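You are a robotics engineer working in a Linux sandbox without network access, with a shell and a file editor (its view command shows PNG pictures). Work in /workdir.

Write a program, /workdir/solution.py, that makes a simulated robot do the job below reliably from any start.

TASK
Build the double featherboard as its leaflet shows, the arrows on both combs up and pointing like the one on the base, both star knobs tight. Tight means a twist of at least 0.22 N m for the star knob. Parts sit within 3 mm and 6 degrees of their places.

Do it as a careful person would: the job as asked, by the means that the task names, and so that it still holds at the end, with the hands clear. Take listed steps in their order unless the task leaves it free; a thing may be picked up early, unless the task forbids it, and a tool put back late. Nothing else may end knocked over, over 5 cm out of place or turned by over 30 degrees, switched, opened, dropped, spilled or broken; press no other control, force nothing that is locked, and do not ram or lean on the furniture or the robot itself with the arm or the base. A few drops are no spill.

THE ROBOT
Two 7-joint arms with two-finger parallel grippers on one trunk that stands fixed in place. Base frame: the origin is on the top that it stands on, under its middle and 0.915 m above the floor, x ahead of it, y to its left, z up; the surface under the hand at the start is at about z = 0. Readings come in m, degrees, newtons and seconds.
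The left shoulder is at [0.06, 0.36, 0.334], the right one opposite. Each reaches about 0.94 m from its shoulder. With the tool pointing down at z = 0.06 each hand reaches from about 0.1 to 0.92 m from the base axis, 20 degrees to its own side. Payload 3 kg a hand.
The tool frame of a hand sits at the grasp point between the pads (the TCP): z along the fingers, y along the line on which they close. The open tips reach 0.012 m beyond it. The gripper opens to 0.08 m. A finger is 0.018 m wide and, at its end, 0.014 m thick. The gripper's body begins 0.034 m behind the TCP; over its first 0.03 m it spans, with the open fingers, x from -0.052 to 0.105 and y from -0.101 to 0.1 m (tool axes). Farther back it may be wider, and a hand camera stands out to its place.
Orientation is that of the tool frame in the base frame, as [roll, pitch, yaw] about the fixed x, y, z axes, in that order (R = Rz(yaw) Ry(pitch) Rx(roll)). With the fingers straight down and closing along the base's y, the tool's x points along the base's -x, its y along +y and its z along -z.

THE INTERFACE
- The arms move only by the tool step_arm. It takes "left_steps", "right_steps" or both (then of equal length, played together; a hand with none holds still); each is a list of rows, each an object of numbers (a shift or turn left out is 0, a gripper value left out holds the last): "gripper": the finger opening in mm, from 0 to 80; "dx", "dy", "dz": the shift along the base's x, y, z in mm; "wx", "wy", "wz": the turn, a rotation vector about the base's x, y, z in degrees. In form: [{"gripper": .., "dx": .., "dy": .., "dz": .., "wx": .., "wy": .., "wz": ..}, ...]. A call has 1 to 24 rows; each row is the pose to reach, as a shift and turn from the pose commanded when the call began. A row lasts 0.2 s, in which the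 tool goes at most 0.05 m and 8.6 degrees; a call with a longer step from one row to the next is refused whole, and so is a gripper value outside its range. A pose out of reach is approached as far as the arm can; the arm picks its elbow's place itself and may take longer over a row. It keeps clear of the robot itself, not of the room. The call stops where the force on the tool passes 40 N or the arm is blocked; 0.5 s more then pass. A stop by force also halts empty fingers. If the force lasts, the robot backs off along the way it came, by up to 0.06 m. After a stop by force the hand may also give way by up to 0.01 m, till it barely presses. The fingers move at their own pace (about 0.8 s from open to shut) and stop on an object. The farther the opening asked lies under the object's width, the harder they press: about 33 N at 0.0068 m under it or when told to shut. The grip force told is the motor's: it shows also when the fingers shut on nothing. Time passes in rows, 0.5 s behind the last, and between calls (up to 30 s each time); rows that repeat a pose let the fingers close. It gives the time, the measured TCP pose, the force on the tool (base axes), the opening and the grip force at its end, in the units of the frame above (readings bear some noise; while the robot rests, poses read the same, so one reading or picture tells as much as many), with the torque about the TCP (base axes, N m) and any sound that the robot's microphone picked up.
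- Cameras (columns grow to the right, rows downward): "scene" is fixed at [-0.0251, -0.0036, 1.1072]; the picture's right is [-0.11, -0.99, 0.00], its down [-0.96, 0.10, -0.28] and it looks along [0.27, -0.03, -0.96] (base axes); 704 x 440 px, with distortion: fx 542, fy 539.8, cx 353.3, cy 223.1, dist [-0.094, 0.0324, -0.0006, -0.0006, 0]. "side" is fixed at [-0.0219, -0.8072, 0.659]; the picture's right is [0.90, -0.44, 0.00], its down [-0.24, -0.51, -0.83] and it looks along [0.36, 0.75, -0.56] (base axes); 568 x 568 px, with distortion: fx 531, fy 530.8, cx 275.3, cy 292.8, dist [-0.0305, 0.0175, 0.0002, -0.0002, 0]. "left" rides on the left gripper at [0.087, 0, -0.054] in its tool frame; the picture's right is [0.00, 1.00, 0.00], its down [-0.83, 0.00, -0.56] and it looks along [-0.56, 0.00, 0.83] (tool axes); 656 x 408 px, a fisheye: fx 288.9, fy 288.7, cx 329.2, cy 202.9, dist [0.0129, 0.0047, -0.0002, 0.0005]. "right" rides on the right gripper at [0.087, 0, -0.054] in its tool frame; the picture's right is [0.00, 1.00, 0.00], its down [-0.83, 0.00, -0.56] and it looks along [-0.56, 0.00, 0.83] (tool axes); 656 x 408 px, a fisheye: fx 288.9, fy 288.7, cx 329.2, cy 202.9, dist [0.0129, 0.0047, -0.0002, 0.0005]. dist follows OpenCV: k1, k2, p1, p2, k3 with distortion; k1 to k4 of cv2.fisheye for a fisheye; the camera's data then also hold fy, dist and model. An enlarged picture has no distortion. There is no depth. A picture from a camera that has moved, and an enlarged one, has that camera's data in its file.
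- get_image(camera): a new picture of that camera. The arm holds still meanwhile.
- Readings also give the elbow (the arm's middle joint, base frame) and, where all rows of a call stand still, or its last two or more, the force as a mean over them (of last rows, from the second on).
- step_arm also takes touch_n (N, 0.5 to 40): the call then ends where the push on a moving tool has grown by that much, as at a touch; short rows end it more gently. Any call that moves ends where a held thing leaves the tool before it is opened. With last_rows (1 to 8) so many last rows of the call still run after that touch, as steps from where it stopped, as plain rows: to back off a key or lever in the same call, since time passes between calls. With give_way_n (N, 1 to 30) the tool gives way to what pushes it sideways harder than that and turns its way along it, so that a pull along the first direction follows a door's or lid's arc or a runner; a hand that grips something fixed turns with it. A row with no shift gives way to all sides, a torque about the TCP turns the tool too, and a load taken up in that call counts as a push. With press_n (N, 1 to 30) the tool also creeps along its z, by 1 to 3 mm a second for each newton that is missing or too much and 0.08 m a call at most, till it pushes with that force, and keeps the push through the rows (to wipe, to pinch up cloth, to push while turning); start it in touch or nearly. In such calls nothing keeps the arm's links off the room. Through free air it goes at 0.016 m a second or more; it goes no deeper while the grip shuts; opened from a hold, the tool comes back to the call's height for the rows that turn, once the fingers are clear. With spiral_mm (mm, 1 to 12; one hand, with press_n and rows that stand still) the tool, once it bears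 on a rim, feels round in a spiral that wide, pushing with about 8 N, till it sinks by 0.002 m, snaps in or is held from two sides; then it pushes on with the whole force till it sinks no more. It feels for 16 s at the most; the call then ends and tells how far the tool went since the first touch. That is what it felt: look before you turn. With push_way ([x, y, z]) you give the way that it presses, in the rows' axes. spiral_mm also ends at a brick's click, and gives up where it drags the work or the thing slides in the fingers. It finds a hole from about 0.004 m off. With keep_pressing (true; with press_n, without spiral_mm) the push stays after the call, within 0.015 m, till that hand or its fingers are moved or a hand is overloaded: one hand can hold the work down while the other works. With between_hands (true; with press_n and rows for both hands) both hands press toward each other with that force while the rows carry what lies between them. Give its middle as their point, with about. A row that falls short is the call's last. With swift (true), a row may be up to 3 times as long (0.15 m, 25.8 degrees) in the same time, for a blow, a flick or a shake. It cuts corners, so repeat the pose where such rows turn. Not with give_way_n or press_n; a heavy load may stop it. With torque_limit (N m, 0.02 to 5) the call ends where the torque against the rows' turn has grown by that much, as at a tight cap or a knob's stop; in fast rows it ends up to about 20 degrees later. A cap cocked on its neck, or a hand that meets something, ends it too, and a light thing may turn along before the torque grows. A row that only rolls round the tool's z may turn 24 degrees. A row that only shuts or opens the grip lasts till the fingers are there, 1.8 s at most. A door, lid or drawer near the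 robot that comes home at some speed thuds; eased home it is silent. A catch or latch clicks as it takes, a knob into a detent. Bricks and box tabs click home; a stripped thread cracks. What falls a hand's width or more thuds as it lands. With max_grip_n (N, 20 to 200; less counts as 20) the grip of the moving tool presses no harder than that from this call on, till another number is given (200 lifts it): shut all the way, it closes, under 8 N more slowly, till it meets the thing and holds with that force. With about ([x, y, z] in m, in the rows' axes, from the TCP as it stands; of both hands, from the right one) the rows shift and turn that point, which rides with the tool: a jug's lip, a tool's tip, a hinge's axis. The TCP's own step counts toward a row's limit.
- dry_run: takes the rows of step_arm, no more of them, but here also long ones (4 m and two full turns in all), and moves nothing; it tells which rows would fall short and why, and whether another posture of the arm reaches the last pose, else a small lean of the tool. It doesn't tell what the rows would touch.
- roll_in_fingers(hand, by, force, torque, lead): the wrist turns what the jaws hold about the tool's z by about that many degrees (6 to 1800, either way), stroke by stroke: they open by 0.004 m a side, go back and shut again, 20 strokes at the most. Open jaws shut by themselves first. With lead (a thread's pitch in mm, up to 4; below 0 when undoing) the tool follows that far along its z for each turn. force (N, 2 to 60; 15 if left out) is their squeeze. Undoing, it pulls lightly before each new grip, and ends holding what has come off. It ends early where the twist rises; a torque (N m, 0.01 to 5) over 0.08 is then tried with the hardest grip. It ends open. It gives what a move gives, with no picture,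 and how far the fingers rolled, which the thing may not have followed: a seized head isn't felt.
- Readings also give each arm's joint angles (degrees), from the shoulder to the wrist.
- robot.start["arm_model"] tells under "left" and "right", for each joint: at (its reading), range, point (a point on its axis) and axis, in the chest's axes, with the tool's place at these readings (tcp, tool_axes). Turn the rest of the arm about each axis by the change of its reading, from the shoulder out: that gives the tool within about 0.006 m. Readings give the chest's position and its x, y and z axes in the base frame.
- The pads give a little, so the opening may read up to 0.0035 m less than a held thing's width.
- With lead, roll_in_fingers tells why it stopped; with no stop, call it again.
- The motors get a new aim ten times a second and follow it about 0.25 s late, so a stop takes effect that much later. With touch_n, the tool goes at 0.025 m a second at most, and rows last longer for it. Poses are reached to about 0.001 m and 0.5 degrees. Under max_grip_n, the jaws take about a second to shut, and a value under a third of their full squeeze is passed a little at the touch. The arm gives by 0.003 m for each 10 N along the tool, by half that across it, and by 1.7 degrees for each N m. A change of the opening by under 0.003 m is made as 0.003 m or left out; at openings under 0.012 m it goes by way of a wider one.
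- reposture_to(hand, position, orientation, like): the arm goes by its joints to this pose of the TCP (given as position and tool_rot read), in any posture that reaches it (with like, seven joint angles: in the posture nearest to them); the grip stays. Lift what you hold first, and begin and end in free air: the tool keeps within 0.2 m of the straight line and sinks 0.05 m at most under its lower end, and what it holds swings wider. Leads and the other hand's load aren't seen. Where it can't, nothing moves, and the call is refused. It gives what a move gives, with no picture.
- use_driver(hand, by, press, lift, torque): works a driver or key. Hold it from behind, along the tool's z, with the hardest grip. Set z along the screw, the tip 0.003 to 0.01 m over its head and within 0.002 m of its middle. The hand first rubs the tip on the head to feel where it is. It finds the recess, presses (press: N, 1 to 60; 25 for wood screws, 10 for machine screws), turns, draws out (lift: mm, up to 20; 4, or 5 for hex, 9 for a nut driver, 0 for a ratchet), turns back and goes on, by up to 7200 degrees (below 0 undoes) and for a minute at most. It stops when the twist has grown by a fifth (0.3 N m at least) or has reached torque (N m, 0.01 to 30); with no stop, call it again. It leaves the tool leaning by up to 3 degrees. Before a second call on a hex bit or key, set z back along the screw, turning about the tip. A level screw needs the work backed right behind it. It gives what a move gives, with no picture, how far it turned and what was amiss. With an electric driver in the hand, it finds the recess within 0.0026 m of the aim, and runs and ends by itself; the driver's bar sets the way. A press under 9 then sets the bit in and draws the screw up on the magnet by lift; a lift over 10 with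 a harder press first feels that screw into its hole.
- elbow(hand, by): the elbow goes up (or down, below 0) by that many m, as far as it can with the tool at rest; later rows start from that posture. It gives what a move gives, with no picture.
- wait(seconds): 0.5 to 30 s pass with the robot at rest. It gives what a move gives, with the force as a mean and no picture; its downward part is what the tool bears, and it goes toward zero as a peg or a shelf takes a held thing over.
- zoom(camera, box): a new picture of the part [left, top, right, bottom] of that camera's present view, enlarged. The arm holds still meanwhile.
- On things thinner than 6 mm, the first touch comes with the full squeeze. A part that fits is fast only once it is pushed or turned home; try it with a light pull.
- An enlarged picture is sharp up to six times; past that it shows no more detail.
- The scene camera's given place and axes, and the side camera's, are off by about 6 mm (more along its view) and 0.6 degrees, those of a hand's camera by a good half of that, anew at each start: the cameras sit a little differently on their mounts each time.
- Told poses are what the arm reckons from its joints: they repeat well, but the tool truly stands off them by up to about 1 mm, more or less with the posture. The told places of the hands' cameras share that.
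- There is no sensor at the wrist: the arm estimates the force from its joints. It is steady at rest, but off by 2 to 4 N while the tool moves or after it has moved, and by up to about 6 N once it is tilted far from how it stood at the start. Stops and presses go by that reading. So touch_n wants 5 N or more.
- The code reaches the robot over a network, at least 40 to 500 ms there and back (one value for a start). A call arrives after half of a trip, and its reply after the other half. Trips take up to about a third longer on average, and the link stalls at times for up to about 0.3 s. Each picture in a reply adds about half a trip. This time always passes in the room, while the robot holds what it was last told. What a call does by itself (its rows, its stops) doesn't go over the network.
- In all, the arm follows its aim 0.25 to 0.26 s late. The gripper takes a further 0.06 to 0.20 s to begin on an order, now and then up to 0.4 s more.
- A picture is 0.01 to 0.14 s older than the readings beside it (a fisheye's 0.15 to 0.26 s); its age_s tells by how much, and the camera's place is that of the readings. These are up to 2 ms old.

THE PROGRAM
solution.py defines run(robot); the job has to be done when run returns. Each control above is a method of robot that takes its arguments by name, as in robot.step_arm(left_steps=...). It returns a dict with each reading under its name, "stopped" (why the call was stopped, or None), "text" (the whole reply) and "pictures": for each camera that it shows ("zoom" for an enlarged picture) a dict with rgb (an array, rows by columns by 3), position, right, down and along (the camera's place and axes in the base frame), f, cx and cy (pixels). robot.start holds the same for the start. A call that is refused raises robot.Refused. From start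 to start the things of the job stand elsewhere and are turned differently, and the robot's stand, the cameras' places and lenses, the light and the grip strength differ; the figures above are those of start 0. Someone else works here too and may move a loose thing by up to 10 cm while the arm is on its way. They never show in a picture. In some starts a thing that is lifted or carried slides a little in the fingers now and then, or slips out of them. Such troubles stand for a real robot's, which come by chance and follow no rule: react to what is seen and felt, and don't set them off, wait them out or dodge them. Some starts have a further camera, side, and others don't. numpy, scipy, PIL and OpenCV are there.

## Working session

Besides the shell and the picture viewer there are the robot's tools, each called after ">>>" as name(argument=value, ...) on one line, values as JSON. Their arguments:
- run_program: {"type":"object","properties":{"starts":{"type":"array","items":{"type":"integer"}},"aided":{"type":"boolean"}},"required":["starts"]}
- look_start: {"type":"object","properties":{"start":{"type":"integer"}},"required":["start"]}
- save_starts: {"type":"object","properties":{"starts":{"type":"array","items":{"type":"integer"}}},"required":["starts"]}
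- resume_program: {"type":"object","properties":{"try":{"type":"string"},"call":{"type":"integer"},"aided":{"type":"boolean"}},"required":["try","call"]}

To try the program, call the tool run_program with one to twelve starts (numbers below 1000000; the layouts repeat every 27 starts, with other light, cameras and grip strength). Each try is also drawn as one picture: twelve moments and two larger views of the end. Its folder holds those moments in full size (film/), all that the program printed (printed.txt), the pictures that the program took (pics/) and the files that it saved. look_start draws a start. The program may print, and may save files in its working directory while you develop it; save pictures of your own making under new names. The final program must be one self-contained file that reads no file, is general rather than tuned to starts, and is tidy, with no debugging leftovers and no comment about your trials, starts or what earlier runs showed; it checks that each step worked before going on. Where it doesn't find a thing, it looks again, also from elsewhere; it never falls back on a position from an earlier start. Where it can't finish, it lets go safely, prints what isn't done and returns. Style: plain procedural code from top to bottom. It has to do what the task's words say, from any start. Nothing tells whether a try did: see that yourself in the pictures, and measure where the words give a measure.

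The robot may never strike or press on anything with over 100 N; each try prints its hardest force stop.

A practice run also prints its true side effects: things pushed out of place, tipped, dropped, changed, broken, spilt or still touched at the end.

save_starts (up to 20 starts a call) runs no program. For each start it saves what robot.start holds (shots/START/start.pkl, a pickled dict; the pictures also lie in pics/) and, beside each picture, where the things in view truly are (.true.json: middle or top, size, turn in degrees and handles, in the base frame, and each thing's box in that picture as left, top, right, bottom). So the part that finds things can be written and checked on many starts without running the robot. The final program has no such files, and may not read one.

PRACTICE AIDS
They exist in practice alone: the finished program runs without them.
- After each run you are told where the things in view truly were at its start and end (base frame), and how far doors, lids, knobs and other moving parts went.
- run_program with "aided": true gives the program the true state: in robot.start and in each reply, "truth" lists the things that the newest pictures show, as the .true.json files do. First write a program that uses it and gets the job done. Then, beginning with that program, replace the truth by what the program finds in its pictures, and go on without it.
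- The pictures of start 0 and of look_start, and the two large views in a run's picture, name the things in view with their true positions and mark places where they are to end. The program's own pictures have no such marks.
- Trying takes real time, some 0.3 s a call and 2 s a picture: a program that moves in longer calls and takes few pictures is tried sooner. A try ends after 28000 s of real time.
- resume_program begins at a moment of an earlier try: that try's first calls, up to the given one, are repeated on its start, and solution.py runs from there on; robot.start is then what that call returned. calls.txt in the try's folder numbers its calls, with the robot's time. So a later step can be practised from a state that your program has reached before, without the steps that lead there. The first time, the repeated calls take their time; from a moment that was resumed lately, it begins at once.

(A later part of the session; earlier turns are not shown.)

```bash
cd /workdir; grep -n "" runs/021_start27/printed.txt | cut -c1-260 | head -150
```

```text
1:[5] scan left [0.335 0.19  0.012] [('comb', [414, 235, 27], 179, 0.55), ('comb', [284, 235, 26], 2, 0.76), ('base', [285, 0, 28], 0, 0.62)]
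2:[26] scan right [ 0.3313 -0.2506  0.012 ] [('comb', [414, 235, 27], 179, 0.55), ('comb', [284, 235, 26], 2, 0.76), ('base', [285, 0, 28], 0, 0.62), ('spacer', [311, -369, 22], 0, 0.74), ('spacer', [450, -341, 22], 0, 0.76), ('washer', [361, -235, 21], 0, 0.8
3:[26] plan right knob plan_setting_down lean 1 yaw -236 cost 0 53
4:[48] hover right knob 0.57 then 0.54 colour True at [ 0.367  -0.0869  0.024 ] moved [-1.3 -0.7  0.3] tilt 0
5:[60] grasp right knob True opening 0.0351 off [-0.1201 -0.1223 -0.1927]
6:[62] held right knob 0.47 0.55 shift [-0.2378  0.3375  0.2721] turn [ 0.247  -0.1662  0.1495]
7:[62] put down right knob tilt 0 at [ 0.4099 -0.1597  0.024 ] lean 0
8:[75] plan right comb plan_fitting lean 10 yaw 90 cost 20 133
9:[78] hover right comb 0.79 then 0.79 colour True at [0.2848 0.2348 0.0263] moved [ 1.1 -0.3 -0.1] tilt 0
10:[88] grasp right comb True opening 0.0553 off [0.0115 0.0714 0.499 ]
11:[92] base right 0.48 at [ 0.3108 -0.0009  0.012 ] moved [ 2.4 -1.  -0. ] yaw 0.0
12:[92] held right comb 0.69 0.69 shift [ 0.2643  0.149  -0.6046] turn [ 0.1909 -0.2918  0.1331]
13:[92] fitting right yaw 0 drop 0.0 cost 38
14:[97] over the stud [0.3 0.4 4.8]
15:[100] lowered [ 0.5  0.5 70.6] None
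16:[106] seated [ 0.8  0.6 16.1] goal 0.016 stopped in row 8 (right hand): the force on the tool changed by as much as was asked; the commanded pose now lies on the row's line, as far along as the tool got
17:[106] base right 0.43 at [ 0.31   -0.0012  0.0119] moved [-0.8 -0.2 -0. ] yaw -0.3
18:[106] held right comb 0.64 0.64 shift [0.5831 0.2044 0.445 ] turn [-0.2048 -0.1623  0.0578]
19:[106] centre [ 1.4  0.4 15.6] 0.49673032557531827
20:[111] base right 0.50 at [ 0.31   -0.0007  0.0119] moved [ 0.0264  0.4318 -0.015 ] yaw -0.3
21:[111] held right comb 0.64 0.64 shift [-0.3062 -0.1119 -0.1222] turn [-0.1062  0.0543 -0.0053]
22:[111] centre [-0.3 -0.1 15.6] -0.026257940979661585
23:[116] base right 0.47 at [ 0.3104 -0.0008  0.0119] moved [ 0.3916 -0.0487 -0.0296] yaw -0.3
24:[116] inspect right lower comb 0.74 True off [-0.4 -0.1  2.5] tilt 12.0 yaw 0.0
25:[116] plan right spacer plan_fitting lean 0 yaw -15 cost 5 98
26:[121] hover right spacer 0.90 then 0.87 colour True at [ 0.4497 -0.3398  0.022 ] moved [-0.6  0.8  0. ] tilt 0
27:[131] grasp right spacer True opening 0.021 off [-0.2714  0.0925  0.1146]
28:[136] base right 0.51 at [ 0.31   -0.      0.0118] moved [-0.3  0.7 -0. ] yaw -0.1
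29:[136] held right spacer 0.85 0.85 shift [-0.1617 -0.0422  0.1151] turn [ 0.0347  0.0283 -0.0001]
30:[136] fitting right yaw 0 drop 0.002 cost 56
31:[141] over the stud [-0.2 -0.5  4.1]
32:[144] lowered [-0.3 44.5 70.6] None
33:[149] seated [-0.2 44.6 30.2] goal 0.032 None
34:[152] base right 0.51 at [0.3101 0.0002 0.0118] moved [ 0.036   0.27   -0.0365] yaw -0.1
35:[152] inspect right first spacer 0.56 True off [-0.0288 -0.3606 -0.0178] tilt 0.2 yaw 0.0
36:[152] plan left spacer plan_fitting lean 0 yaw -105 cost 0 275
37:[163] hover left spacer 0.75 then 0.75 colour True at [ 0.3104 -0.3685  0.022 ] moved [-0.4627  0.1204 -0.0192] tilt 0
38:[173] grasp left spacer True opening 0.0211 off [-0.3528 -0.0711 -0.6997]
39:[178] base left 0.58 at [0.3098 0.0004 0.0118] moved [-0.3076  0.2006  0.0088] yaw -0.4
40:[178] held left spacer 0.85 0.85 shift [ 0.2946  0.3141 -0.0445] turn [ 0.0273 -0.0039  0.    ]
41:[178] fitting left yaw 0 drop 0.004 cost 63
42:[183] over the stud [-0.3  0.6  4.8]
43:[186] lowered [  0.  -44.4  70.6] None
44:[190] seated [ -0.2 -44.6  32.3] goal 0.034 None
45:[194] base left 0.54 at [ 0.3094 -0.      0.0118] moved [-0.3504 -0.4363 -0.0036] yaw -0.2
46:[194] inspect left second spacer 0.71 True off [-0.1263  0.4257  0.0703] tilt 0.2 yaw -0.0
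47:[194] plan left comb plan_handover lean 10 yaw -90 cost 20 277
48:[201] hover left comb 0.70 then 0.70 colour True at [0.4143 0.2352 0.027 ] moved [0.4045 0.2437 0.1769] tilt 180
49:[213] grasp left comb True opening 0.0552 off [-0.2467  0.5092  0.3256]
50:[226] held left comb 0.22 0.52 shift [-5.5  1.   1.3] turn [ 0.3 -0.9  0.1]
51:[235] grasp right comb True opening 0.0552 off [-0.1  0.1  0.7]
52:[247] base right 0.47 at [ 0.3104 -0.0005  0.0118] moved [ 0.9 -0.5 -0. ] yaw -0.3
53:[247] held right comb 0.68 0.68 shift [-0.3984 -0.2494 -0.2267] turn [ 0.3 -0.1  0.8]
54:[247] fitting right yaw 0 drop 0.0 cost 16
55:[252] over the stud [-0.4 -0.1  4.8]
56:[255] lowered [-1.7 -0.1 71.5] None
57:[259] seated [-1.5 -0.3 49.4] goal 0.05 None
58:[259] base right 0.59 at [ 0.3103 -0.0012  0.0118] moved [-0.0946 -0.6603 -0.018 ] yaw -0.3
59:[259] held right comb 0.59 0.59 shift [-0.0182 -0.0975 -0.1458] turn [ 0.1862 -0.0673  0.0497]
60:[259] centre [-1.3  0.4 49.5] -0.12094849716604102
61:[263] base right 0.55 at [ 0.3102 -0.0003  0.0118] moved [-0.1  0.9 -0. ] yaw -0.2
62:[263] inspect right upper comb 0.71 True off [ 0.2 -0.3  3.2] tilt 16.3 yaw 0.0
63:[263] plan left washer plan_fitting lean 0 yaw -15 cost 23 283
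64:[272] hover left washer 0.74 then 0.73 colour True at [ 0.2691 -0.2348  0.021 ] moved [-1.6  0.   0. ] tilt 0
65:[283] grasp left washer True opening 0.0225 off [-0.3161 -0.1831  0.0084]
66:[291] base left 0.69 at [0.3092 0.     0.0118] moved [-0.9  0.4 -0. ] yaw -0.3
67:[291] held left washer 0.15 0.81 shift [-1.4 -0.4  3.8] turn [ 0.02    0.5439 -0.0008]
68:[291] fitting left yaw -90 drop 0.002 cost 125
69:[296] base left 0.72 at [ 0.3091 -0.0003  0.0117] moved [-0.0865 -0.2761 -0.0127] yaw -0.2
70:[296] held left washer 0.82 0.82 shift [ 0.1676 -0.0009 -0.4787] turn [ 0.0484  0.067  -0.0021]
71:[296] fitting left yaw -90 drop 0.002 cost 154
72:[305] base left 0.70 at [0.309  0.0002 0.0117] moved [-0.1691  0.4048 -0.0173] yaw -0.2
73:[305] held left washer 0.80 0.80 shift [ 0.4 -0.3  0.8] turn [ 0.0787  0.2412 -0.0046]
74:[305] fitting left yaw -90 drop 0.002 cost 123
75:[309] over the stud [-0.5  0.4  4.6]
76:[312] lowered [-0.1 45.2 71.2] None
77:[316] seated [ 0.2 45.1 64.5] goal 0.066 stopped in row 9 (left hand): the force on the tool changed by as much as was asked; the commanded pose now lies on the row's line, as far along as the tool got
78:[319] base left 0.70 at [0.3092 0.0001 0.0117] moved [ 0.2419 -0.0159 -0.0329] yaw -0.2
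79:[319] inspect left first washer 0.34 True off [ 0.177  -0.1336  0.1859] tilt 0.6 yaw -0.0
80:[319] plan right washer plan_fitting lean 0 yaw 30 cost 22 257
81:[325] hover right washer 0.75 then 0.74 colour True at [ 0.3595 -0.2351  0.021 ] moved [-1.1  0.   0. ] tilt 0
82:[335] grasp right washer True opening 0.0231 off [0.421  0.2052 0.0043]
83:[341] base right 0.70 at [ 0.3093 -0.001   0.0117] moved [ 0.1 -1.1 -0. ] yaw -0.3
84:[341] held right washer 0.77 0.77 shift [0.9 0.  0.4] turn [-0.4711 -0.4387 -0.0139]
85:[341] fitting right yaw 90 drop 0.004 cost 149
86:[346] over the stud [ 0.4 -0.1  5.7]
87:[348] lowered [  0.5 -45.   78.2] stopped in row 7 (right hand): the force on the tool changed by as much as was asked; the commanded pose now lies on the row's line, as far along as the tool got
88:[366] SPIRAL [  5.6 -47.3  67.3] chest axes: [[1.0, 0.0, 0.0001], [0.0, 1.0, 0.0], [-0.0001, 0.0, 1.0]]
89:[367] seated [  6.5 -47.7  66.9] goal 0.068 None
90:[371] base right 0.74 at [ 0.3108 -0.0016  0.0117] moved [ 1.5 -0.6 -0. ] yaw 0.5
91:[371] inspect right second washer 0.69 True off [ 0.2 -0.   1.1] tilt 6.5 yaw 0.0
92:[371] plan right knob plan_fitting lean 0 yaw -30 cost 0 40
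93:[378] hover right knob 0.58 then 0.52 colour True at [ 0.4087 -0.1582  0.024 ] moved [-1.4  0.6  0.2] tilt 0
94:[389] grasp right knob True opening 0.0354 off [ 0.5031 -0.4731  0.5195]
95:[392] base right 0.58 at [ 0.3113 -0.0015  0.0117] moved [ 0.5511  0.101  -0.0224] yaw 0.4
96:[392] held right knob 0.45 0.53 shift [-1.1 -0.3  1. ] turn [ 0.2609  0.0215 -0.1536]
97:[392] fitting right yaw 0 drop 0 cost 19
98:[401] over the stud [ 0.1 -0.2  5.2]
99:[404] lowered [ -0.7 -45.6  72.6] stopped in row 9 (right hand): the force on the tool changed by as much as was asked; the commanded pose now lies on the row's line, as far along as the tool got
100:[412] base right 0.53 at [ 0.3113 -0.0023  0.0116] moved [ 0.  -0.8 -0. ] yaw 0.4
101:[412] inspect right first knob 0.57 True off [-0.3  0.1  6.9] tilt 0.1 yaw 4.5
102:[416] base right 0.65 at [ 0.3112 -0.0023  0.0116] moved [-0.1446 -0.067  -0.0354] yaw 0.4
103:[416] inspect right first knob 0.63 True off [-0.2  0.1  6.8] tilt 0.1 yaw 4.6
104:[431] stroke right -175 5 snug False z 0.0724 opening 0.0354 twist 0.0 [-0.4, -2.9, 11.9]
105:[444] stroke right -175 5 snug False z 0.0718 opening 0.0354 twist 0.02 [-4.0, -3.7, 13.1]
106:[459] stroke right -175 5 snug False z 0.0711 opening 0.0354 twist 0.04 [-3.5, -3.8, 12.7]
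107:[474] stroke right -175 5 snug False z 0.0705 opening 0.0354 twist 0.1 [2.0, -3.3, 11.6]
108:[487] stroke right -175 4 snug False z 0.0699 opening 0.0356 twist 0.11 [-0.2, -5.9, 12.3]
109:[500] stroke right -176 4 snug False z 0.0693 opening 0.0356 twist 0.02 [-3.8, -4.2, 12.9]
110:[513] stroke right -176 3 snug False z 0.0686 opening 0.0356 twist -0.09 [-1.5, -4.6, 12.2]
111:[525] stroke right -177 3 snug False z 0.068 opening 0.0356 twist -0.06 [-2.9, -3.6, 12.8]
112:[538] stroke right -177 3 snug False z 0.0674 opening 0.0356 twist 0.0 [-2.8, -4.6, 12.5]
113:[551] stroke right -177 2 snug False z 0.0668 opening 0.0356 twist -0.08 [-0.3, -3.2, 11.9]
114:[564] stroke right -178 2 snug False z 0.0661 opening 0.0356 twist 0.08 [-1.4, -1.6, 11.9]
115:[574] stroke right -178 -208 snug True z 0.0655 opening 0.0356 twist -0.06 [0.7, -0.1, -1.0]
116:[585] wring [0.     0.     0.4214 0.57   0.5514] idle -0.0 force [-1.4, -4.4, 11.0] opening 0.0354
117:[585] stroke right -148 -153 snug True z 0.0654 opening 0.0354 twist 0.55 [-1.4, -4.4, 11.0]
118:[591] base right 0.62 at [ 0.3119 -0.0021  0.0116] moved [ 0.7  0.3 -0. ] yaw 0.6
119:[591] inspect right first knob 0.53 True off [-0.1264  0.1852 -0.0203] tilt 0.2 yaw 27.6
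120:[591] plan left knob plan_fitting lean 0 yaw -73 cost 0 107
121:[600] hover left knob 0.57 then 0.57 colour True at [ 0.209  -0.2082  0.024 ] moved [-3.1 -0.5  0.2] tilt 0
122:[610] grasp left knob True opening 0.0354 off [-0.5586 -0.1622 -0.5005]
123:[617] base left 0.54 at [ 0.3111 -0.002   0.0116] moved [-0.8  0.1  0. ] yaw 0.9
124:[617] held left knob 0.42 0.50 shift [0.8 0.5 0.4] turn [0.1531 0.5146 0.0154]
125:[617] fitting left yaw 0 drop 0 cost 19
126:[623] over the stud [-0.2 -0.3  5.3]
127:[625] lowered [-0.1 44.9 77.6] stopped in row 7 (left hand): the force on the tool changed by as much as was asked; the commanded pose now lies on the row's line, as far along as the tool got
128:[632] SPIRAL [ 0.3 47.  73.2] stopped in row 3 (left hand): it sank and bears again, or is held from two sides; the commanded pose is now the measured one
129:[640] base left 0.39 at [ 0.3224 -0.0149  0.0116] moved [ 11.3 -12.9   0. ] yaw -1.8
130:[640] inspect left second knob 0.04 True off [0.1 0.1 7.6] tilt 0.1 yaw 13.3
131:At the second knob: the second knob is not seen to sit in its place
132:[650] scan right [ 0.3119 -0.0021  0.012 ] []
133:[676] scan left [0.3364 0.1906 0.012 ] [('knob', [303, 76, 30], 90, 0.31)]
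134:[710] scan right [ 0.3345 -0.2494  0.012 ] [('knob', [303, 76, 30], 90, 0.31)]
135:[736] scan right [ 0.1606  0.0014 -0.    ] []
136:[758] scan right [ 0.3084 -0.4993 -0.    ] []
137:[769] scan left [ 0.3625  0.4505 -0.    ] []
138:[795] scan right [0.3406 0.0006 0.012 ] []
139:[822] scan right [ 0.3394 -0.2794  0.012 ] []
140:[852] scan left [0.3417 0.2806 0.012 ] []
141:[909] scan left [0.3406 0.0006 0.012 ] []
142:[936] scan right [ 0.3394 -0.2794  0.012 ] []
143:[963] scan left [0.3417 0.2806 0.012 ] []
144:At the second knob: no base is to be found
145:[1006] scan right [ 0.3119 -0.0021  0.012 ] []
146:[1029] scan left [0.3364 0.1906 0.012 ] []
147:[1060] scan right [ 0.3345 -0.2494  0.012 ] []
148:[1080] scan right [ 0.1606  0.0014 -0.    ] []
149:[1102] scan right [ 0.3084 -0.4993 -0.    ] []
150:[1115] scan left [ 0.3625  0.4505 -0.    ] []
```

View /workdir/runs/021_start27/film.png

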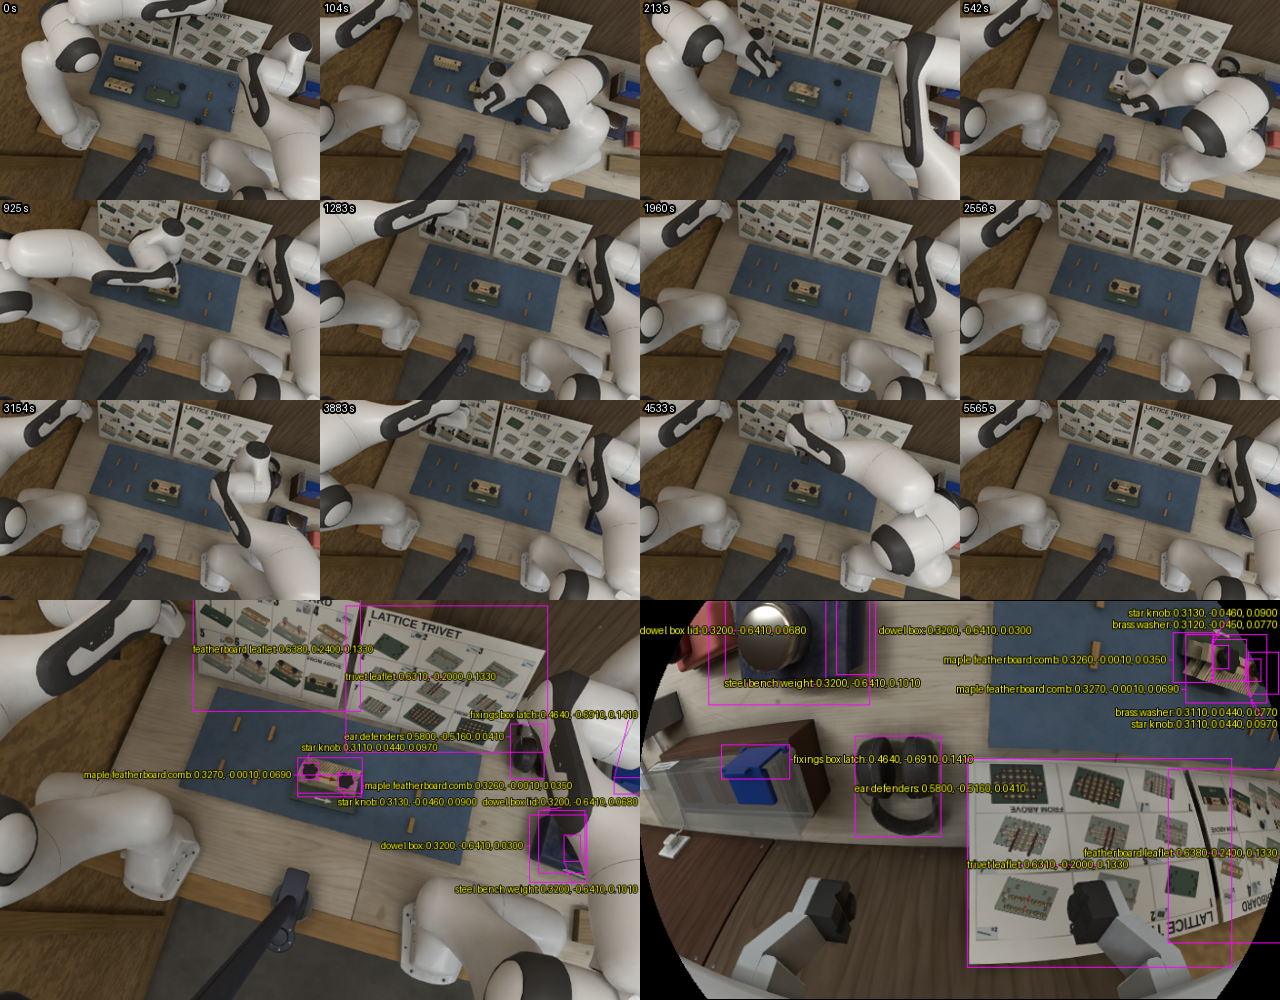

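```bash
cd /workdir; ls runs/021_start27/*.jpg | xargs -n1 basename | tr '\n' ' '; cat mont.py; cd runs/021_start27; python3 /workdir/mont.py 4 400 $(ls v*_116_*.jpg v*_263_*.jpg v*_226_*.jpg v*_291_held.jpg v*_319_insp*.jpg v*_371_insp*.jpg v*_640_*.jpg v*_624_held.jpg v*_617_held.jpg v*_591_base.jpg 2>/dev/null)
```

```text
v001_48_hover.jpg v002_62_held.jpg v003_78_hover.jpg v004_92_base.jpg v005_92_held.jpg v006_106_base.jpg v007_106_held.jpg v008_111_base.jpg v009_111_held.jpg v010_116_base.jpg v011_116_inspect.jpg v012_121_hover.jpg v013_136_base.jpg v014_136_held.jpg v015_152_base.jpg v016_152_inspect.jpg v017_163_hover.jpg v018_178_base.jpg v019_178_held.jpg v020_194_base.jpg v021_194_inspect.jpg v022_201_hover.jpg v023_226_held.jpg v024_247_base.jpg v025_247_held.jpg v026_259_base.jpg v027_259_held.jpg v028_263_base.jpg v029_263_inspect.jpg v030_272_hover.jpg v031_291_base.jpg v032_291_held.jpg v033_296_base.jpg v034_296_held.jpg v035_305_base.jpg v036_305_held.jpg v037_319_base.jpg v038_319_inspect.jpg v039_325_hover.jpg v040_341_base.jpg v041_341_held.jpg v042_371_base.jpg v043_371_inspect.jpg v044_378_hover.jpg v045_392_base.jpg v046_392_held.jpg v047_412_base.jpg v048_412_inspect.jpg v049_416_base.jpg v050_416_inspect.jpg v051_591_base.jpg v052_591_inspect.jpg v053_600_hover.jpg v054_617_base.jpg v055_617_held.jpg v056_640_base.jpg v057_640_inspect.jpg import sys,cv2,numpy as np
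def mont(files,cols,size,out='viz/a.png',gain=True):
    ims=[]
    for f in files:
        im=cv2.imread(f) if isinstance(f,str) else f
        s=size/max(im.shape[:2]); im=cv2.resize(im,None,fx=s,fy=s,interpolation=cv2.INTER_AREA)
        if gain: im=np.clip(255*(im/max(60,np.percentile(im,99.5)))**0.8,0,255).astype(np.uint8)
        if isinstance(f,str): cv2.putText(im,f.split('/')[-1][:-4],(3,14),0,0.45,(0,255,255))
        ims.append(im)
    H=max(i.shape[0] for i in ims); W=max(i.shape[1] for i in ims)
    g=np.zeros((H*((len(ims)+cols-1)//cols),W*cols,3),np.uint8)
    for k,im in enumerate(ims): g[k//cols*H:k//cols*H+im.shape[0],k%cols*W:k%cols*W+im.shape[1]]=im
    cv2.imwrite(out,g)
if __name__=='__main__': mont(sys.argv[3:],int(sys.argv[1]),int(sys.argv[2]))
```

```bash
cd /workdir; ls; wc -l src/*; cat build.py
```

```text
__pycache__
build.py
core.py
dev.py
dims.py
dims2.py
dims3.py
exp
fit0.pkl
fit1.pkl
grid.py
kin.py
lib.py
mont.py
pics
runs
shots
solution.py
src
src_v0
start0
viz
   94 src/a_head.py
   11 src/a_zdbg.py
  385 src/b_arm.py
  119 src/c_shapes.py
  233 src/d_see.py
   44 src/e_room.py
   58 src/f_look.py
  241 src/g_find.py
  225 src/h_plan.py
  151 src/i_hand.py
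  203 src/j_fit.py
  148 src/k_run.py
 1912 total
import glob,sys
def build(extra='',out='/workdir/solution.py',final=False):
    s=''.join(open(f).read() for f in sorted(glob.glob('/workdir/src/[a-y]_*.py')))
    if final: s=''.join(l for l in s.splitlines(True) if '#DBG' not in l)
    s=s.rstrip('\n')+'\n'
    open(out,'w').write(s+('\n\n'+extra if extra else ''))
if __name__=='__main__':
    if sys.argv[1:]==['final']: build(final=True)
    else: build(open(sys.argv[1]).read() if len(sys.argv)>1 else '')
    build('','/workdir/core.py')
```

```bash
cd /workdir; cat src/a_head.py src/a_zdbg.py src/b_arm.py
```

```text
"""Builds the double featherboard: comb, two spacers, comb, two washers, two star knobs."""
import itertools
from types import SimpleNamespace as Record

import cv2
import numpy as np
from scipy import ndimage
from scipy.spatial.transform import Rotation

HANDS = ("left", "right")
UP = np.array([0.0, 0.0, 1.0])

# What the program knows at the moment: the robot, its last reply and the things it has seen.
now = Record()


class Trouble(Exception):
    """A step did not go as planned."""


class Refusal(Trouble):
    """The robot did not take a call."""


# ---------------------------------------------------------------- geometry

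def turn(axis, degrees):
    return Rotation.from_rotvec(unit(axis) * np.radians(degrees)).as_matrix()


def unit(v):
    v = np.asarray(v, float)
    return v / np.maximum(np.linalg.norm(v, axis=-1, keepdims=True), 1e-12)


def pose(position=(0, 0, 0), axes=np.eye(3)):
    T = np.eye(4)
    T[:3, :3], T[:3, 3] = axes, position
    return T


def inverse(T):
    return pose(-T[:3, :3].T @ T[:3, 3], T[:3, :3].T)


def apply(T, points):
    return np.asarray(points, float) @ T[:3, :3].T + T[:3, 3]


def shifted(T, by):
    return pose(T[:3, 3] + by, T[:3, :3])


def nudge(step):
    """The pose for a small step: three shifts, then a rotation vector in radians."""
    return pose(step[:3], Rotation.from_rotvec(step[3:]).as_matrix())


def angle(a, b):
    return np.degrees(np.arccos(np.clip(unit(a) @ unit(b), -1, 1)))


def heading(v):
    return np.degrees(np.arctan2(v[1], v[0]))


def turn_between(a, b):
    """By how many degrees two poses are turned against each other."""
    return np.degrees(Rotation.from_matrix(a[:3, :3] @ b[:3, :3].T).magnitude())


def upright(axes):
    """These axes, turned by the shortest way till their z points up."""
    return turn(np.cross(axes[:, 2], UP) + [1e-9, 0, 0], angle(axes[:, 2], UP)) @ axes


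def tool_axes(yaw, lean=0.0):
    """Fingers down. At yaw 0 the camera is on the robot's side; a lean above 0 lowers it."""
    return turn(UP, yaw) @ np.diag([-1.0, 1.0, -1.0]) @ turn([0, 1, 0], -lean)


def block(centre, size, axes=np.eye(3)):
    return pose(centre, axes), np.asarray(size, float) / 2


def distance_to_blocks(points, blocks):
    """For each point, its distance to the nearest block (below 0 inside one)."""
    least = np.full(points.shape[:-1], 9.0)
    for T, half in blocks:
        d = np.abs((points - T[:3, 3]) @ T[:3, :3]) - half
        outside = np.sqrt((np.maximum(d, 0) ** 2).sum(-1))
        least = np.minimum(least, outside + np.minimum(d.max(-1), 0))
    return least

import sys, time, pickle  #DBG
np.set_printoptions(precision=4, suppress=True, linewidth=200)  #DBG
def dbg(*a):  #DBG
    print(f"[{now.reply['time_s']:.0f}]", *[np.round(x, 4 if np.abs(x).max() < 0.7 and x.size == 3 and False else (1 if np.abs(x).max() > 0.7 else 4)) if isinstance(x, np.ndarray) else x for x in a])  #DBG
def draw(view, items, name):  #DBG
    now.drawn = getattr(now, 'drawn', 0) + 1  #DBG
    im = np.clip(255 * (view.image / np.percentile(view.image, 99.5)) ** 0.8, 0, 255).astype(np.uint8)[:, :, ::-1].copy()  #DBG
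    for kind, T, others in items:  #DBG
        for u in visible_edges(view, kind, T, others)[1]: cv2.circle(im, tuple(u.round().astype(int)), 1, (0, 0, 255), -1)  #DBG
    cv2.imwrite(f"v{now.drawn:03d}_{now.reply['time_s']:.0f}_{name}.jpg", im)  #DBG
    pickle.dump(dict(picture=view.picture, items=items, mount=now.mount, board=now.board, things=now.things, fitted=now.fitted, held=now.held, colour=now.board_colour, reply={k: v for k, v in now.reply.items() if k != 'pictures'}, centre=on_plane(view, [view.half, view.half], middle_of(items[0][0], items[0][1]), view.T[:3, 2]), reach=view.half * view.grain, grain=view.grain), open(f"v{now.drawn:03d}_{now.reply['time_s']:.0f}_{name}.pkl", 'wb'))  #DBG

# ---------------------------------------------------------------- the arms

SHOULDER = {"left": np.array([0.06, 0.36, 0.334]), "right": np.array([0.06, -0.36, 0.334])}
MIRROR = {"left": -1.0, "right": 1.0}
JOINT_LOW = np.array([-164.0, -99, -164, 6, -164, -33, -209])
JOINT_HIGH = np.array([164.0, 99, 164, 174, 164, 179, 119])
JOINT_WEIGHT = np.array([1.0, 1.0, 0.8, 1.0, 0.7, 0.7, 0.3])
UPPER_ARM = np.array([0.0825, 0, 0.316])
FOREARM = np.array([-0.0825, 0, 0.384])
WRIST = np.array([-0.088, 0, 0.207])
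FINGERTIP, WIDEST = 0.012, 0.08

# Balls that cover the links: frame, x, y, z, radius. The first six stay near the shoulder.
LINK_BALLS = np.array(
    [[0, 0, y, 0, 0.07] for y in (-0.065, 0.065)]
    + [[1, 0, 0, z, 0.07] for z in (0.06, 0.13, 0.2)] + [[1, 0.03, 0, 0.26, 0.075]]
    + [[2, 0, y, 0, 0.068] for y in (-0.055, 0.055)]
    + [[2, -0.05, 0, 0.05, 0.08], [2, -0.0825, 0, 0.11, 0.07], [2, -0.0825, 0, 0.17, 0.07]]
    + [[3, 0, y, z, 0.055] for y in (-0.06, 0.06) for z in (-0.15, -0.075, 0)]
    + [[4, 0, 0, 0, 0.06], [4, -0.045, 0, 0, 0.06], [4, -0.088, 0, -0.025, 0.058], [4, -0.088, 0, 0.03, 0.058]])
PALM = np.array([[0, 0, -0.125, 0.048]])


def hand_balls(opening):
    """Balls that cover the gripper, in the tool frame: x, y, z, radius."""
    balls = [[0, 0, -0.125, 0.048], [0.05, 0, -0.085, 0.012], [-0.041, 0, -0.072, 0.017]]
    balls += [[0.092, y, -0.066, 0.017] for y in (-0.007, 0.007)]
    balls += [[x, y, -0.05, 0.005] for x in (-0.048, -0.035) for y in (-0.012, 0, 0.012)]
    balls += [[x, y, -0.125, 0.024] for x in (-0.02, 0.02) for y in (-0.068, 0.068)]
    balls += [[0, y, z, r] for y in (-0.072, -0.036, 0, 0.036, 0.072) for z, r in ((-0.085, 0.03), (-0.06, 0.027))]
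    balls += [[x, y, -0.043, 0.009] for x in (-0.011, 0.011) for y in np.linspace(-0.092, 0.092, 11)]
    for side in (-1, 1):
        balls += [[x, side * (opening / 2 + y), z, 0.003] for x in (-0.006, 0.006)
                  for y in (0.003, 0.011) for z in (-0.003, FINGERTIP - 0.003)]
        balls += [[0, side * (opening / 2 + 0.013), -0.012, 0.009], [0, side * (opening / 2 + 0.018), -0.026, 0.011]]
    return np.array(balls)


def about_z(a):
    c, s, o = np.cos(a), np.sin(a), np.zeros_like(a)
    return np.stack([c, -s, o, s, c, o, o, o, o + 1], -1).reshape(-1, 3, 3)


def about_y(a):
    c, s, o = np.cos(a), np.sin(a), np.zeros_like(a)
    return np.stack([c, o, s, o, o + 1, o, -s, o, c], -1).reshape(-1, 3, 3)


def link_frames(hand, postures):
    """Origins and axes of shoulder, upper arm, elbow, forearm, wrist and tool for each posture."""
    q, m = np.radians(np.atleast_2d(postures)), MIRROR[hand]
    R0 = about_z(m * q[:, 0])
    R1 = R0 @ about_y(q[:, 1]) @ about_z(m * q[:, 2])
    R2 = R1 @ about_y(q[:, 3])
    R3 = R2 @ about_z(m * q[:, 4])
    R4 = R3 @ about_y(q[:, 5])
    R5 = R4 @ about_z(m * q[:, 6])
    shoulder = np.tile(SHOULDER[hand], (len(q), 1))
    elbow = shoulder + R1 @ UPPER_ARM
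    wrist = elbow + R2 @ FOREARM
    return (np.stack([shoulder, shoulder, elbow, wrist, wrist, wrist + R4 @ WRIST], 1),
            np.stack([R0, R1, R2, R3, R4, R5], 1))


def tool_at(hand, posture):
    origins, axes = link_frames(hand, posture)
    return pose(origins[0, 5], axes[0, 5])


def postures_for(hand, T, margin=3.0, step=1.5):
    """All postures that put the tool at T, solved in closed form for each angle of the last joint."""
    m = MIRROR[hand]
    q7 = np.radians(np.arange(JOINT_LOW[6], JOINT_HIGH[6], step))
    R4 = T[:3, :3] @ about_z(-m * q7)
    reach = T[:3, 3] - R4 @ WRIST - SHOULDER[hand]
    a, b = np.linalg.norm(UPPER_ARM), np.linalg.norm(FOREARM)
    bend = ((reach ** 2).sum(1) - a * a - b * b) / (2 * a * b)
    q4 = np.arccos(np.clip(bend, -1, 1)) + np.arcsin(UPPER_ARM[0] / a) - np.arcsin(FOREARM[0] / b)
    in_forearm = about_y(-q4) @ UPPER_ARM + FOREARM
    in_wrist = np.einsum("nji,nj->ni", R4, reach)
    sine = -in_wrist[:, 1] / in_forearm[:, 0]
    ok = (np.abs(bend) < 0.97) & (np.abs(sine) < 1)
    q7, q4, in_forearm, in_wrist, sine, R4 = (v[ok] for v in (q7, q4, in_forearm, in_wrist, sine, R4))
    found = []
    for q5 in (np.arcsin(sine), np.pi - np.arcsin(sine)):
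        q6 = np.arctan2(np.cos(q5) * in_forearm[:, 0], in_forearm[:, 2]) - np.arctan2(in_wrist[:, 0], in_wrist[:, 2])
        R1 = R4 @ about_y(-q6) @ about_z(-q5) @ about_y(-q4)
        for s in (1, -1):
            q1 = np.arctan2(s * R1[:, 1, 2], s * R1[:, 0, 2])
            q2 = s * np.arccos(np.clip(R1[:, 2, 2], -1, 1))
            q3 = np.arctan2(s * R1[:, 2, 1], -s * R1[:, 2, 0])
            found.append(np.stack([m * q1, q2, m * q3, q4, m * q5, q6, q7], 1))
    middle = (JOINT_LOW + JOINT_HIGH) / 2
    q = (np.degrees(np.concatenate(found)) - middle + 180) % 360 - 180 + middle
    return q[((q > JOINT_LOW + margin) & (q < JOINT_HIGH - margin)).all(1)]


def arm_balls(hand, postures, tool_balls):
    """Centres (posture, ball, xyz) and radii of the balls on the links, then of those on the tool."""
    origins, axes = link_frames(hand, postures)
    balls = np.vstack([LINK_BALLS, np.c_[np.full(len(tool_balls), 5), tool_balls]])
    frame = balls[:, 0].astype(int)
    return origins[:, frame] + np.einsum("nbij,bj->nbi", axes[:, frame], balls[:, 1:4]), balls[:, 4]


def other(hand):
    return HANDS[1 - HANDS.index(hand)]


def column_gap(hand, points):
    """Distance from points to the column that carries an arm."""
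    aside = np.linalg.norm(points[..., :2] - SHOULDER[hand][:2], axis=-1)
    radius = np.interp(points[..., 2], [0.02, 0.06, 0.14, 0.25], [0.085, 0.068, 0.06, 0.07])
    return np.hypot(np.maximum(aside - radius, 0), np.maximum(points[..., 2] - 0.35, 0))


def ball_gaps(centres, their_centres, their_radii):
    """For each centre, its distance to the nearest of those balls."""
    square = (centres ** 2).sum(-1)[..., None] + (their_centres ** 2).sum(-1) - 2 * centres @ their_centres.T
    return (np.sqrt(np.maximum(square, 0)) - their_radii).min(-1)


def arm_cover(hand, posture):
    """Centres and radii of the balls that cover an arm in that posture, with its hand as it is."""
    centres, radii = arm_balls(hand, posture, tool_cover(hand))
    return centres[0], radii


def arm_clearance(hand, postures, tool_balls, blocks, other_arm=None):
    """For each posture, the room that its links and that its tool have, as two arrays."""
    centres, radii = arm_balls(hand, postures, tool_balls)
    gap = np.minimum(distance_to_blocks(centres, blocks), column_gap(other(hand), centres))
    n = len(LINK_BALLS)
    gap[:, 11:] = np.minimum(gap[:, 11:], column_gap(hand, centres[:, 11:]))
    if other_arm is not None:
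        gap = np.minimum(gap, ball_gaps(centres, *other_arm))
    own = np.linalg.norm(centres[:, n:, None] - centres[:, None, :6], axis=-1) - radii[:6]
    gap[:, n:] = np.minimum(gap[:, n:], own.min(-1))
    gap -= radii
    return gap[:, :n].min(1), gap[:, n:].min(1)


def tool_clearance(poses, tool_balls, blocks):
    """For each pose, the room that the tool has there."""
    centres = np.array([apply(T, tool_balls[:, :3]) for T in poses])
    gap = np.minimum(distance_to_blocks(centres, blocks), np.minimum(*(column_gap(hand, centres) for hand in HANDS)))
    return (gap - tool_balls[:, 3]).min(1)


def posture_cost(hand, postures):
    """Low for easy postures: the elbow high, the wrist unflipped, the joints far from their limits."""
    slack = np.minimum(postures - JOINT_LOW, JOINT_HIGH - postures)
    elbow = link_frames(hand, postures)[0][:, 2]
    return (4 * np.maximum(0, 15 - slack).sum(1) + 600 * np.maximum(0, 0.58 - elbow[:, 2])
            + 0.25 * np.abs(postures[:, [0, 2, 4]]).sum(1))


def joint_distance(a, b):
    return np.linalg.norm((a - b) * JOINT_WEIGHT, axis=-1)


def best_posture(hand, stations, blocks, near, other_arm=None):
    """The easiest posture at the first pose from which the arm can go on through the further ones.

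    Returns its cost and the posture, or None if there is none.
    """
    chain = [postures_for(hand, stations[0])]
    for T in stations[1:]:
        further = postures_for(hand, T, margin=2.0)
        if not len(further) or not len(chain[0]):
            return None
        apart = joint_distance(chain[-1][:, None], further[None])
        chain.append(further[apart.argmin(1)])
        chain = [q[apart.min(1) < 40] for q in chain]
    if not len(chain[0]):
        return None
    cost = np.mean([posture_cost(hand, q) for q in chain], 0) + 0.4 * joint_distance(chain[0], near)
    order = np.argsort(cost)
    for batch in (order[:24:4], order[24::8]):
        if len(batch):
            links, wrist = arm_clearance(hand, np.concatenate([q[batch] for q in chain]), PALM, blocks, other_arm)
            room = np.minimum(links, wrist + 0.01).reshape(len(chain), -1).min(0)
            total = np.where(room > 0.012, cost[batch] + 2000 * np.maximum(0, 0.04 - room), np.inf)
            if np.isfinite(total.min()):
                return total.min(), chain[0][batch[total.argmin()]]
    return None


# ---------------------------------------------------------------- moving

def command(name, **arguments):
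    """Calls the robot and sees to it that the hands still have what they held. Returns why it stopped early, or None."""
    try:
        now.reply = getattr(now.robot, name)(**arguments)
    except now.robot.Refused as refusal:
        raise Refusal(f"{name} was refused: {refusal}")
    for hand, grip in now.held.items():
        if grip and opening(hand) < grip.width - 0.007:
            now.held[hand], now.spot = None, apply(tool(hand) @ grip.T, SHAPES[grip.kind].middle)
            raise Trouble(f"a {grip.kind} slipped out of the {hand} hand")
    return now.reply["stopped"]


def play(hand, rows, **options):
    """Plays rows with one hand. Returns why they stopped early, or None."""
    return command("step_arm", **{hand + "_steps": rows}, **options)


def joints(hand):
    return np.array(now.reply[hand + "_joint angles"], float)


def tool(hand):
    axes = Rotation.from_euler("xyz", now.reply[hand + "_tool_rot"], degrees=True).as_matrix()
    return pose(now.reply[hand + "_position"], axes)


def opening(hand):
    return now.reply[hand + "_opening"]


def twist(hand):
    return now.reply[hand + "_torque"][2]


def cover_with(grip):
    cover = SHAPES[grip.kind].balls
    return np.vstack([hand_balls(grip.width), np.c_[apply(grip.T, cover[:, :3]), cover[:, 3]]])


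def tool_cover(hand):
    """Balls that cover the gripper and what it holds."""
    return cover_with(now.held[hand]) if now.held[hand] else hand_balls(opening(hand))


def leg_is_free(hand, a, b, balls, blocks, other_arm, ends):
    """Whether the straight way between two postures is clear; near the ends it may be as tight as there."""
    way = np.linspace(a, b, int(joint_distance(a, b) / 2.5) + 3)
    links, tool_gap = arm_clearance(hand, way, balls, blocks, other_arm)
    tcp = link_frames(hand, way)[0][:, 5]
    need_links, need_tool = np.full(len(way), 0.015), np.full(len(way), 0.025)
    for posture, link_room, tool_room in ends:
        away = joint_distance(way, posture)
        need_links = np.minimum(need_links, link_room - 0.003 + 0.0002 * away)
        need_tool = np.minimum(need_tool, tool_room - 0.002 + 0.0004 * away)
    return (links > need_links).all() and (tool_gap > need_tool).all() and tcp[:, 2].max() < 0.62


def raised(hand, posture, by):
    options = postures_for(hand, shifted(tool_at(hand, posture), by))
    return options[[joint_distance(options, posture).argmin()]] if len(options) else np.empty((0, 7))


def plan_way(hand, goal):
    """Postures that lead from the present one to the goal, found by growing a tree from each end."""
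    start, around = joints(hand), (tool_cover(hand), obstacles(), arm_cover(other(hand), joints(other(hand))))
    ends = [(q, *(gap[0] for gap in arm_clearance(hand, q, *around))) for q in (start, goal)]
    if min(ends[1][1:]) < 0.002:
        raise Trouble(f"the {hand} arm has no room where it is to go")

    def free(a, b):
        return leg_is_free(hand, a, b, *around, ends)

    if free(start, goal):
        return [goal]
    trees = [[[start]], [[goal]]]
    tries = [(side, q) for lift in (0.05, 0.1, 0.18) for side in (0, 1) for q in raised(hand, trees[side][0][0], lift * UP)]
    for k in range(400):
        spread = (12 + k / 8) / JOINT_WEIGHT ** 0.5
        q = start + (goal - start) * now.random.random() + now.random.normal(size=7) * spread
        tries.append((k % 2, np.clip(q, JOINT_LOW + 5, JOINT_HIGH - 5)))
    for side, q in tries:
        if min(gap[0] for gap in arm_clearance(hand, q, *around)) < 0.015:
            continue
        branch = min(trees[side], key=lambda way: joint_distance(way[-1], q))
        if not free(branch[-1], q):
            continue
        trees[side].append(branch + [q])
        for meeting in sorted(trees[1 - side], key=lambda way: joint_distance(way[-1], q))[:3]:
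            if free(q, meeting[-1]):
                way = (branch + [q] + meeting[::-1])[::1 - 2 * side]
                short = [0]
                while short[-1] < len(way) - 1:
                    i = short[-1]
                    short.append(next(j for j in range(len(way) - 1, i, -1) if j == i + 1 or free(way[i], way[j])))
                return [way[i] for i in short[1:]]
    raise Trouble(f"the {hand} arm finds no clear way")


def split_leg(hand, a, b):
    """Cuts a leg into pieces in which the tool stays near the straight line and hardly sinks."""
    tcp = link_frames(hand, np.linspace(a, b, 11))[0][:, 5]
    stray = np.linalg.norm(tcp - np.linspace(tcp[0], tcp[-1], 11), axis=1).max()
    sink = min(tcp[0, 2], tcp[-1, 2]) - tcp[:, 2].min()
    if stray < 0.1 and sink < 0.025:
        return [b]
    return split_leg(hand, a, (a + b) / 2) + split_leg(hand, (a + b) / 2, b)


def reposture(hand, posture):
    """Goes by the joints to a posture; a way that the robot refuses as a whole is taken in halves."""
    T, start = tool_at(hand, posture), joints(hand)
    angles = Rotation.from_matrix(T[:3, :3]).as_euler("xyz", degrees=True)
    try:
        stopped = command("reposture_to", hand=hand, position=T[:3, 3].tolist(), orientation=angles.tolist(), like=posture.tolist())
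    except Refusal:
        if joint_distance(start, posture) < 12:
            raise
        reposture(hand, (start + posture) / 2)
        reposture(hand, posture)
    else:
        if stopped:
            raise Trouble(stopped)


def follow_way(hand, posture):
    if joint_distance(joints(hand), posture) > 1:
        for goal in plan_way(hand, posture):
            for q in split_leg(hand, joints(hand), goal):
                reposture(hand, q)


def arms_gap(hand, way, other_posture):
    """How near an arm that goes through these postures comes to the other one."""
    centres, radii = arm_balls(hand, way, tool_cover(hand))
    return (ball_gaps(centres, *arm_cover(other(hand), other_posture)) - radii).min()


def park(hand, others_way=None):
    """Puts the hand high up on its own side, clear of the postures that the other arm is to go through."""
    blocks, side, options = obstacles(), -MIRROR[hand], []
    way = joints(other(hand)) if others_way is None else others_way
    for z, y, x in itertools.product((0.36, 0.5), (0.42, 0.54, 0.66, 0.33), (0.42, 0.33)):
        T = pose([x, side * y, z], tool_axes(side * 60 * (y > 0.6)))
        found = tool_clearance([T], tool_cover(hand), blocks)[0] > 0.03 and best_posture(hand, [T], blocks, joints(hand))
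        if found:
            options.append((arms_gap(other(hand), way, found[1]), found[1]))
            if options[-1][0] > 0.08:
                break
    if not options:
        raise Trouble(f"there is no room to park the {hand} arm")
    follow_way(hand, max(options, key=lambda option: option[0])[1])


def travel(hand, posture):
    """Takes the arm through free air to a posture; the other arm makes room if it holds nothing."""
    way = np.linspace(joints(hand), posture, 12)
    if not now.held[other(hand)] and arms_gap(hand, way, joints(other(hand))) < 0.07:
        park(other(hand), way)
    follow_way(hand, posture)


def slide(hand, T, stride=0.02, rest=0, **options):
    """Moves the tool to T on a straight line. Returns why it stopped early, or None."""
    while True:
        here = tool(hand)
        shift = T[:3, 3] - here[:3, 3]
        spin = Rotation.from_matrix(T[:3, :3] @ here[:3, :3].T).as_rotvec(degrees=True)
        count = int(max(np.linalg.norm(shift) / stride, np.linalg.norm(spin) / 6)) + 1
        shares = [min(1.0, k / count) for k in range(1, count + rest + 1)][:24]
        rows = [dict(zip(("dx", "dy", "dz", "wx", "wy", "wz"), (np.r_[1000 * shift, spin] * s).tolist())) for s in shares]
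        stopped = play(hand, rows, **options)
        if stopped or count <= 24:
            return stopped


def glide(hand, T, **options):
    """Moves the tool to T on a straight line on which nothing should stop it."""
    stopped = slide(hand, T, **options)
    if stopped:
        raise Trouble(stopped)


def roll(hand, degrees):
    """Turns a hand that points down about its own axis, anticlockwise as seen from above."""
    count = int(abs(degrees) / 20) + 1
    stopped = play(hand, [{"wz": float(degrees * k / count)} for k in range(1, count + 1)])
    if stopped:
        raise Trouble(stopped)


def set_grip(hand, width):
    if width == 0 or abs(min(width, WIDEST) - opening(hand)) > 0.002:
        play(hand, [{"gripper": 1000 * float(min(width, WIDEST))}])
```

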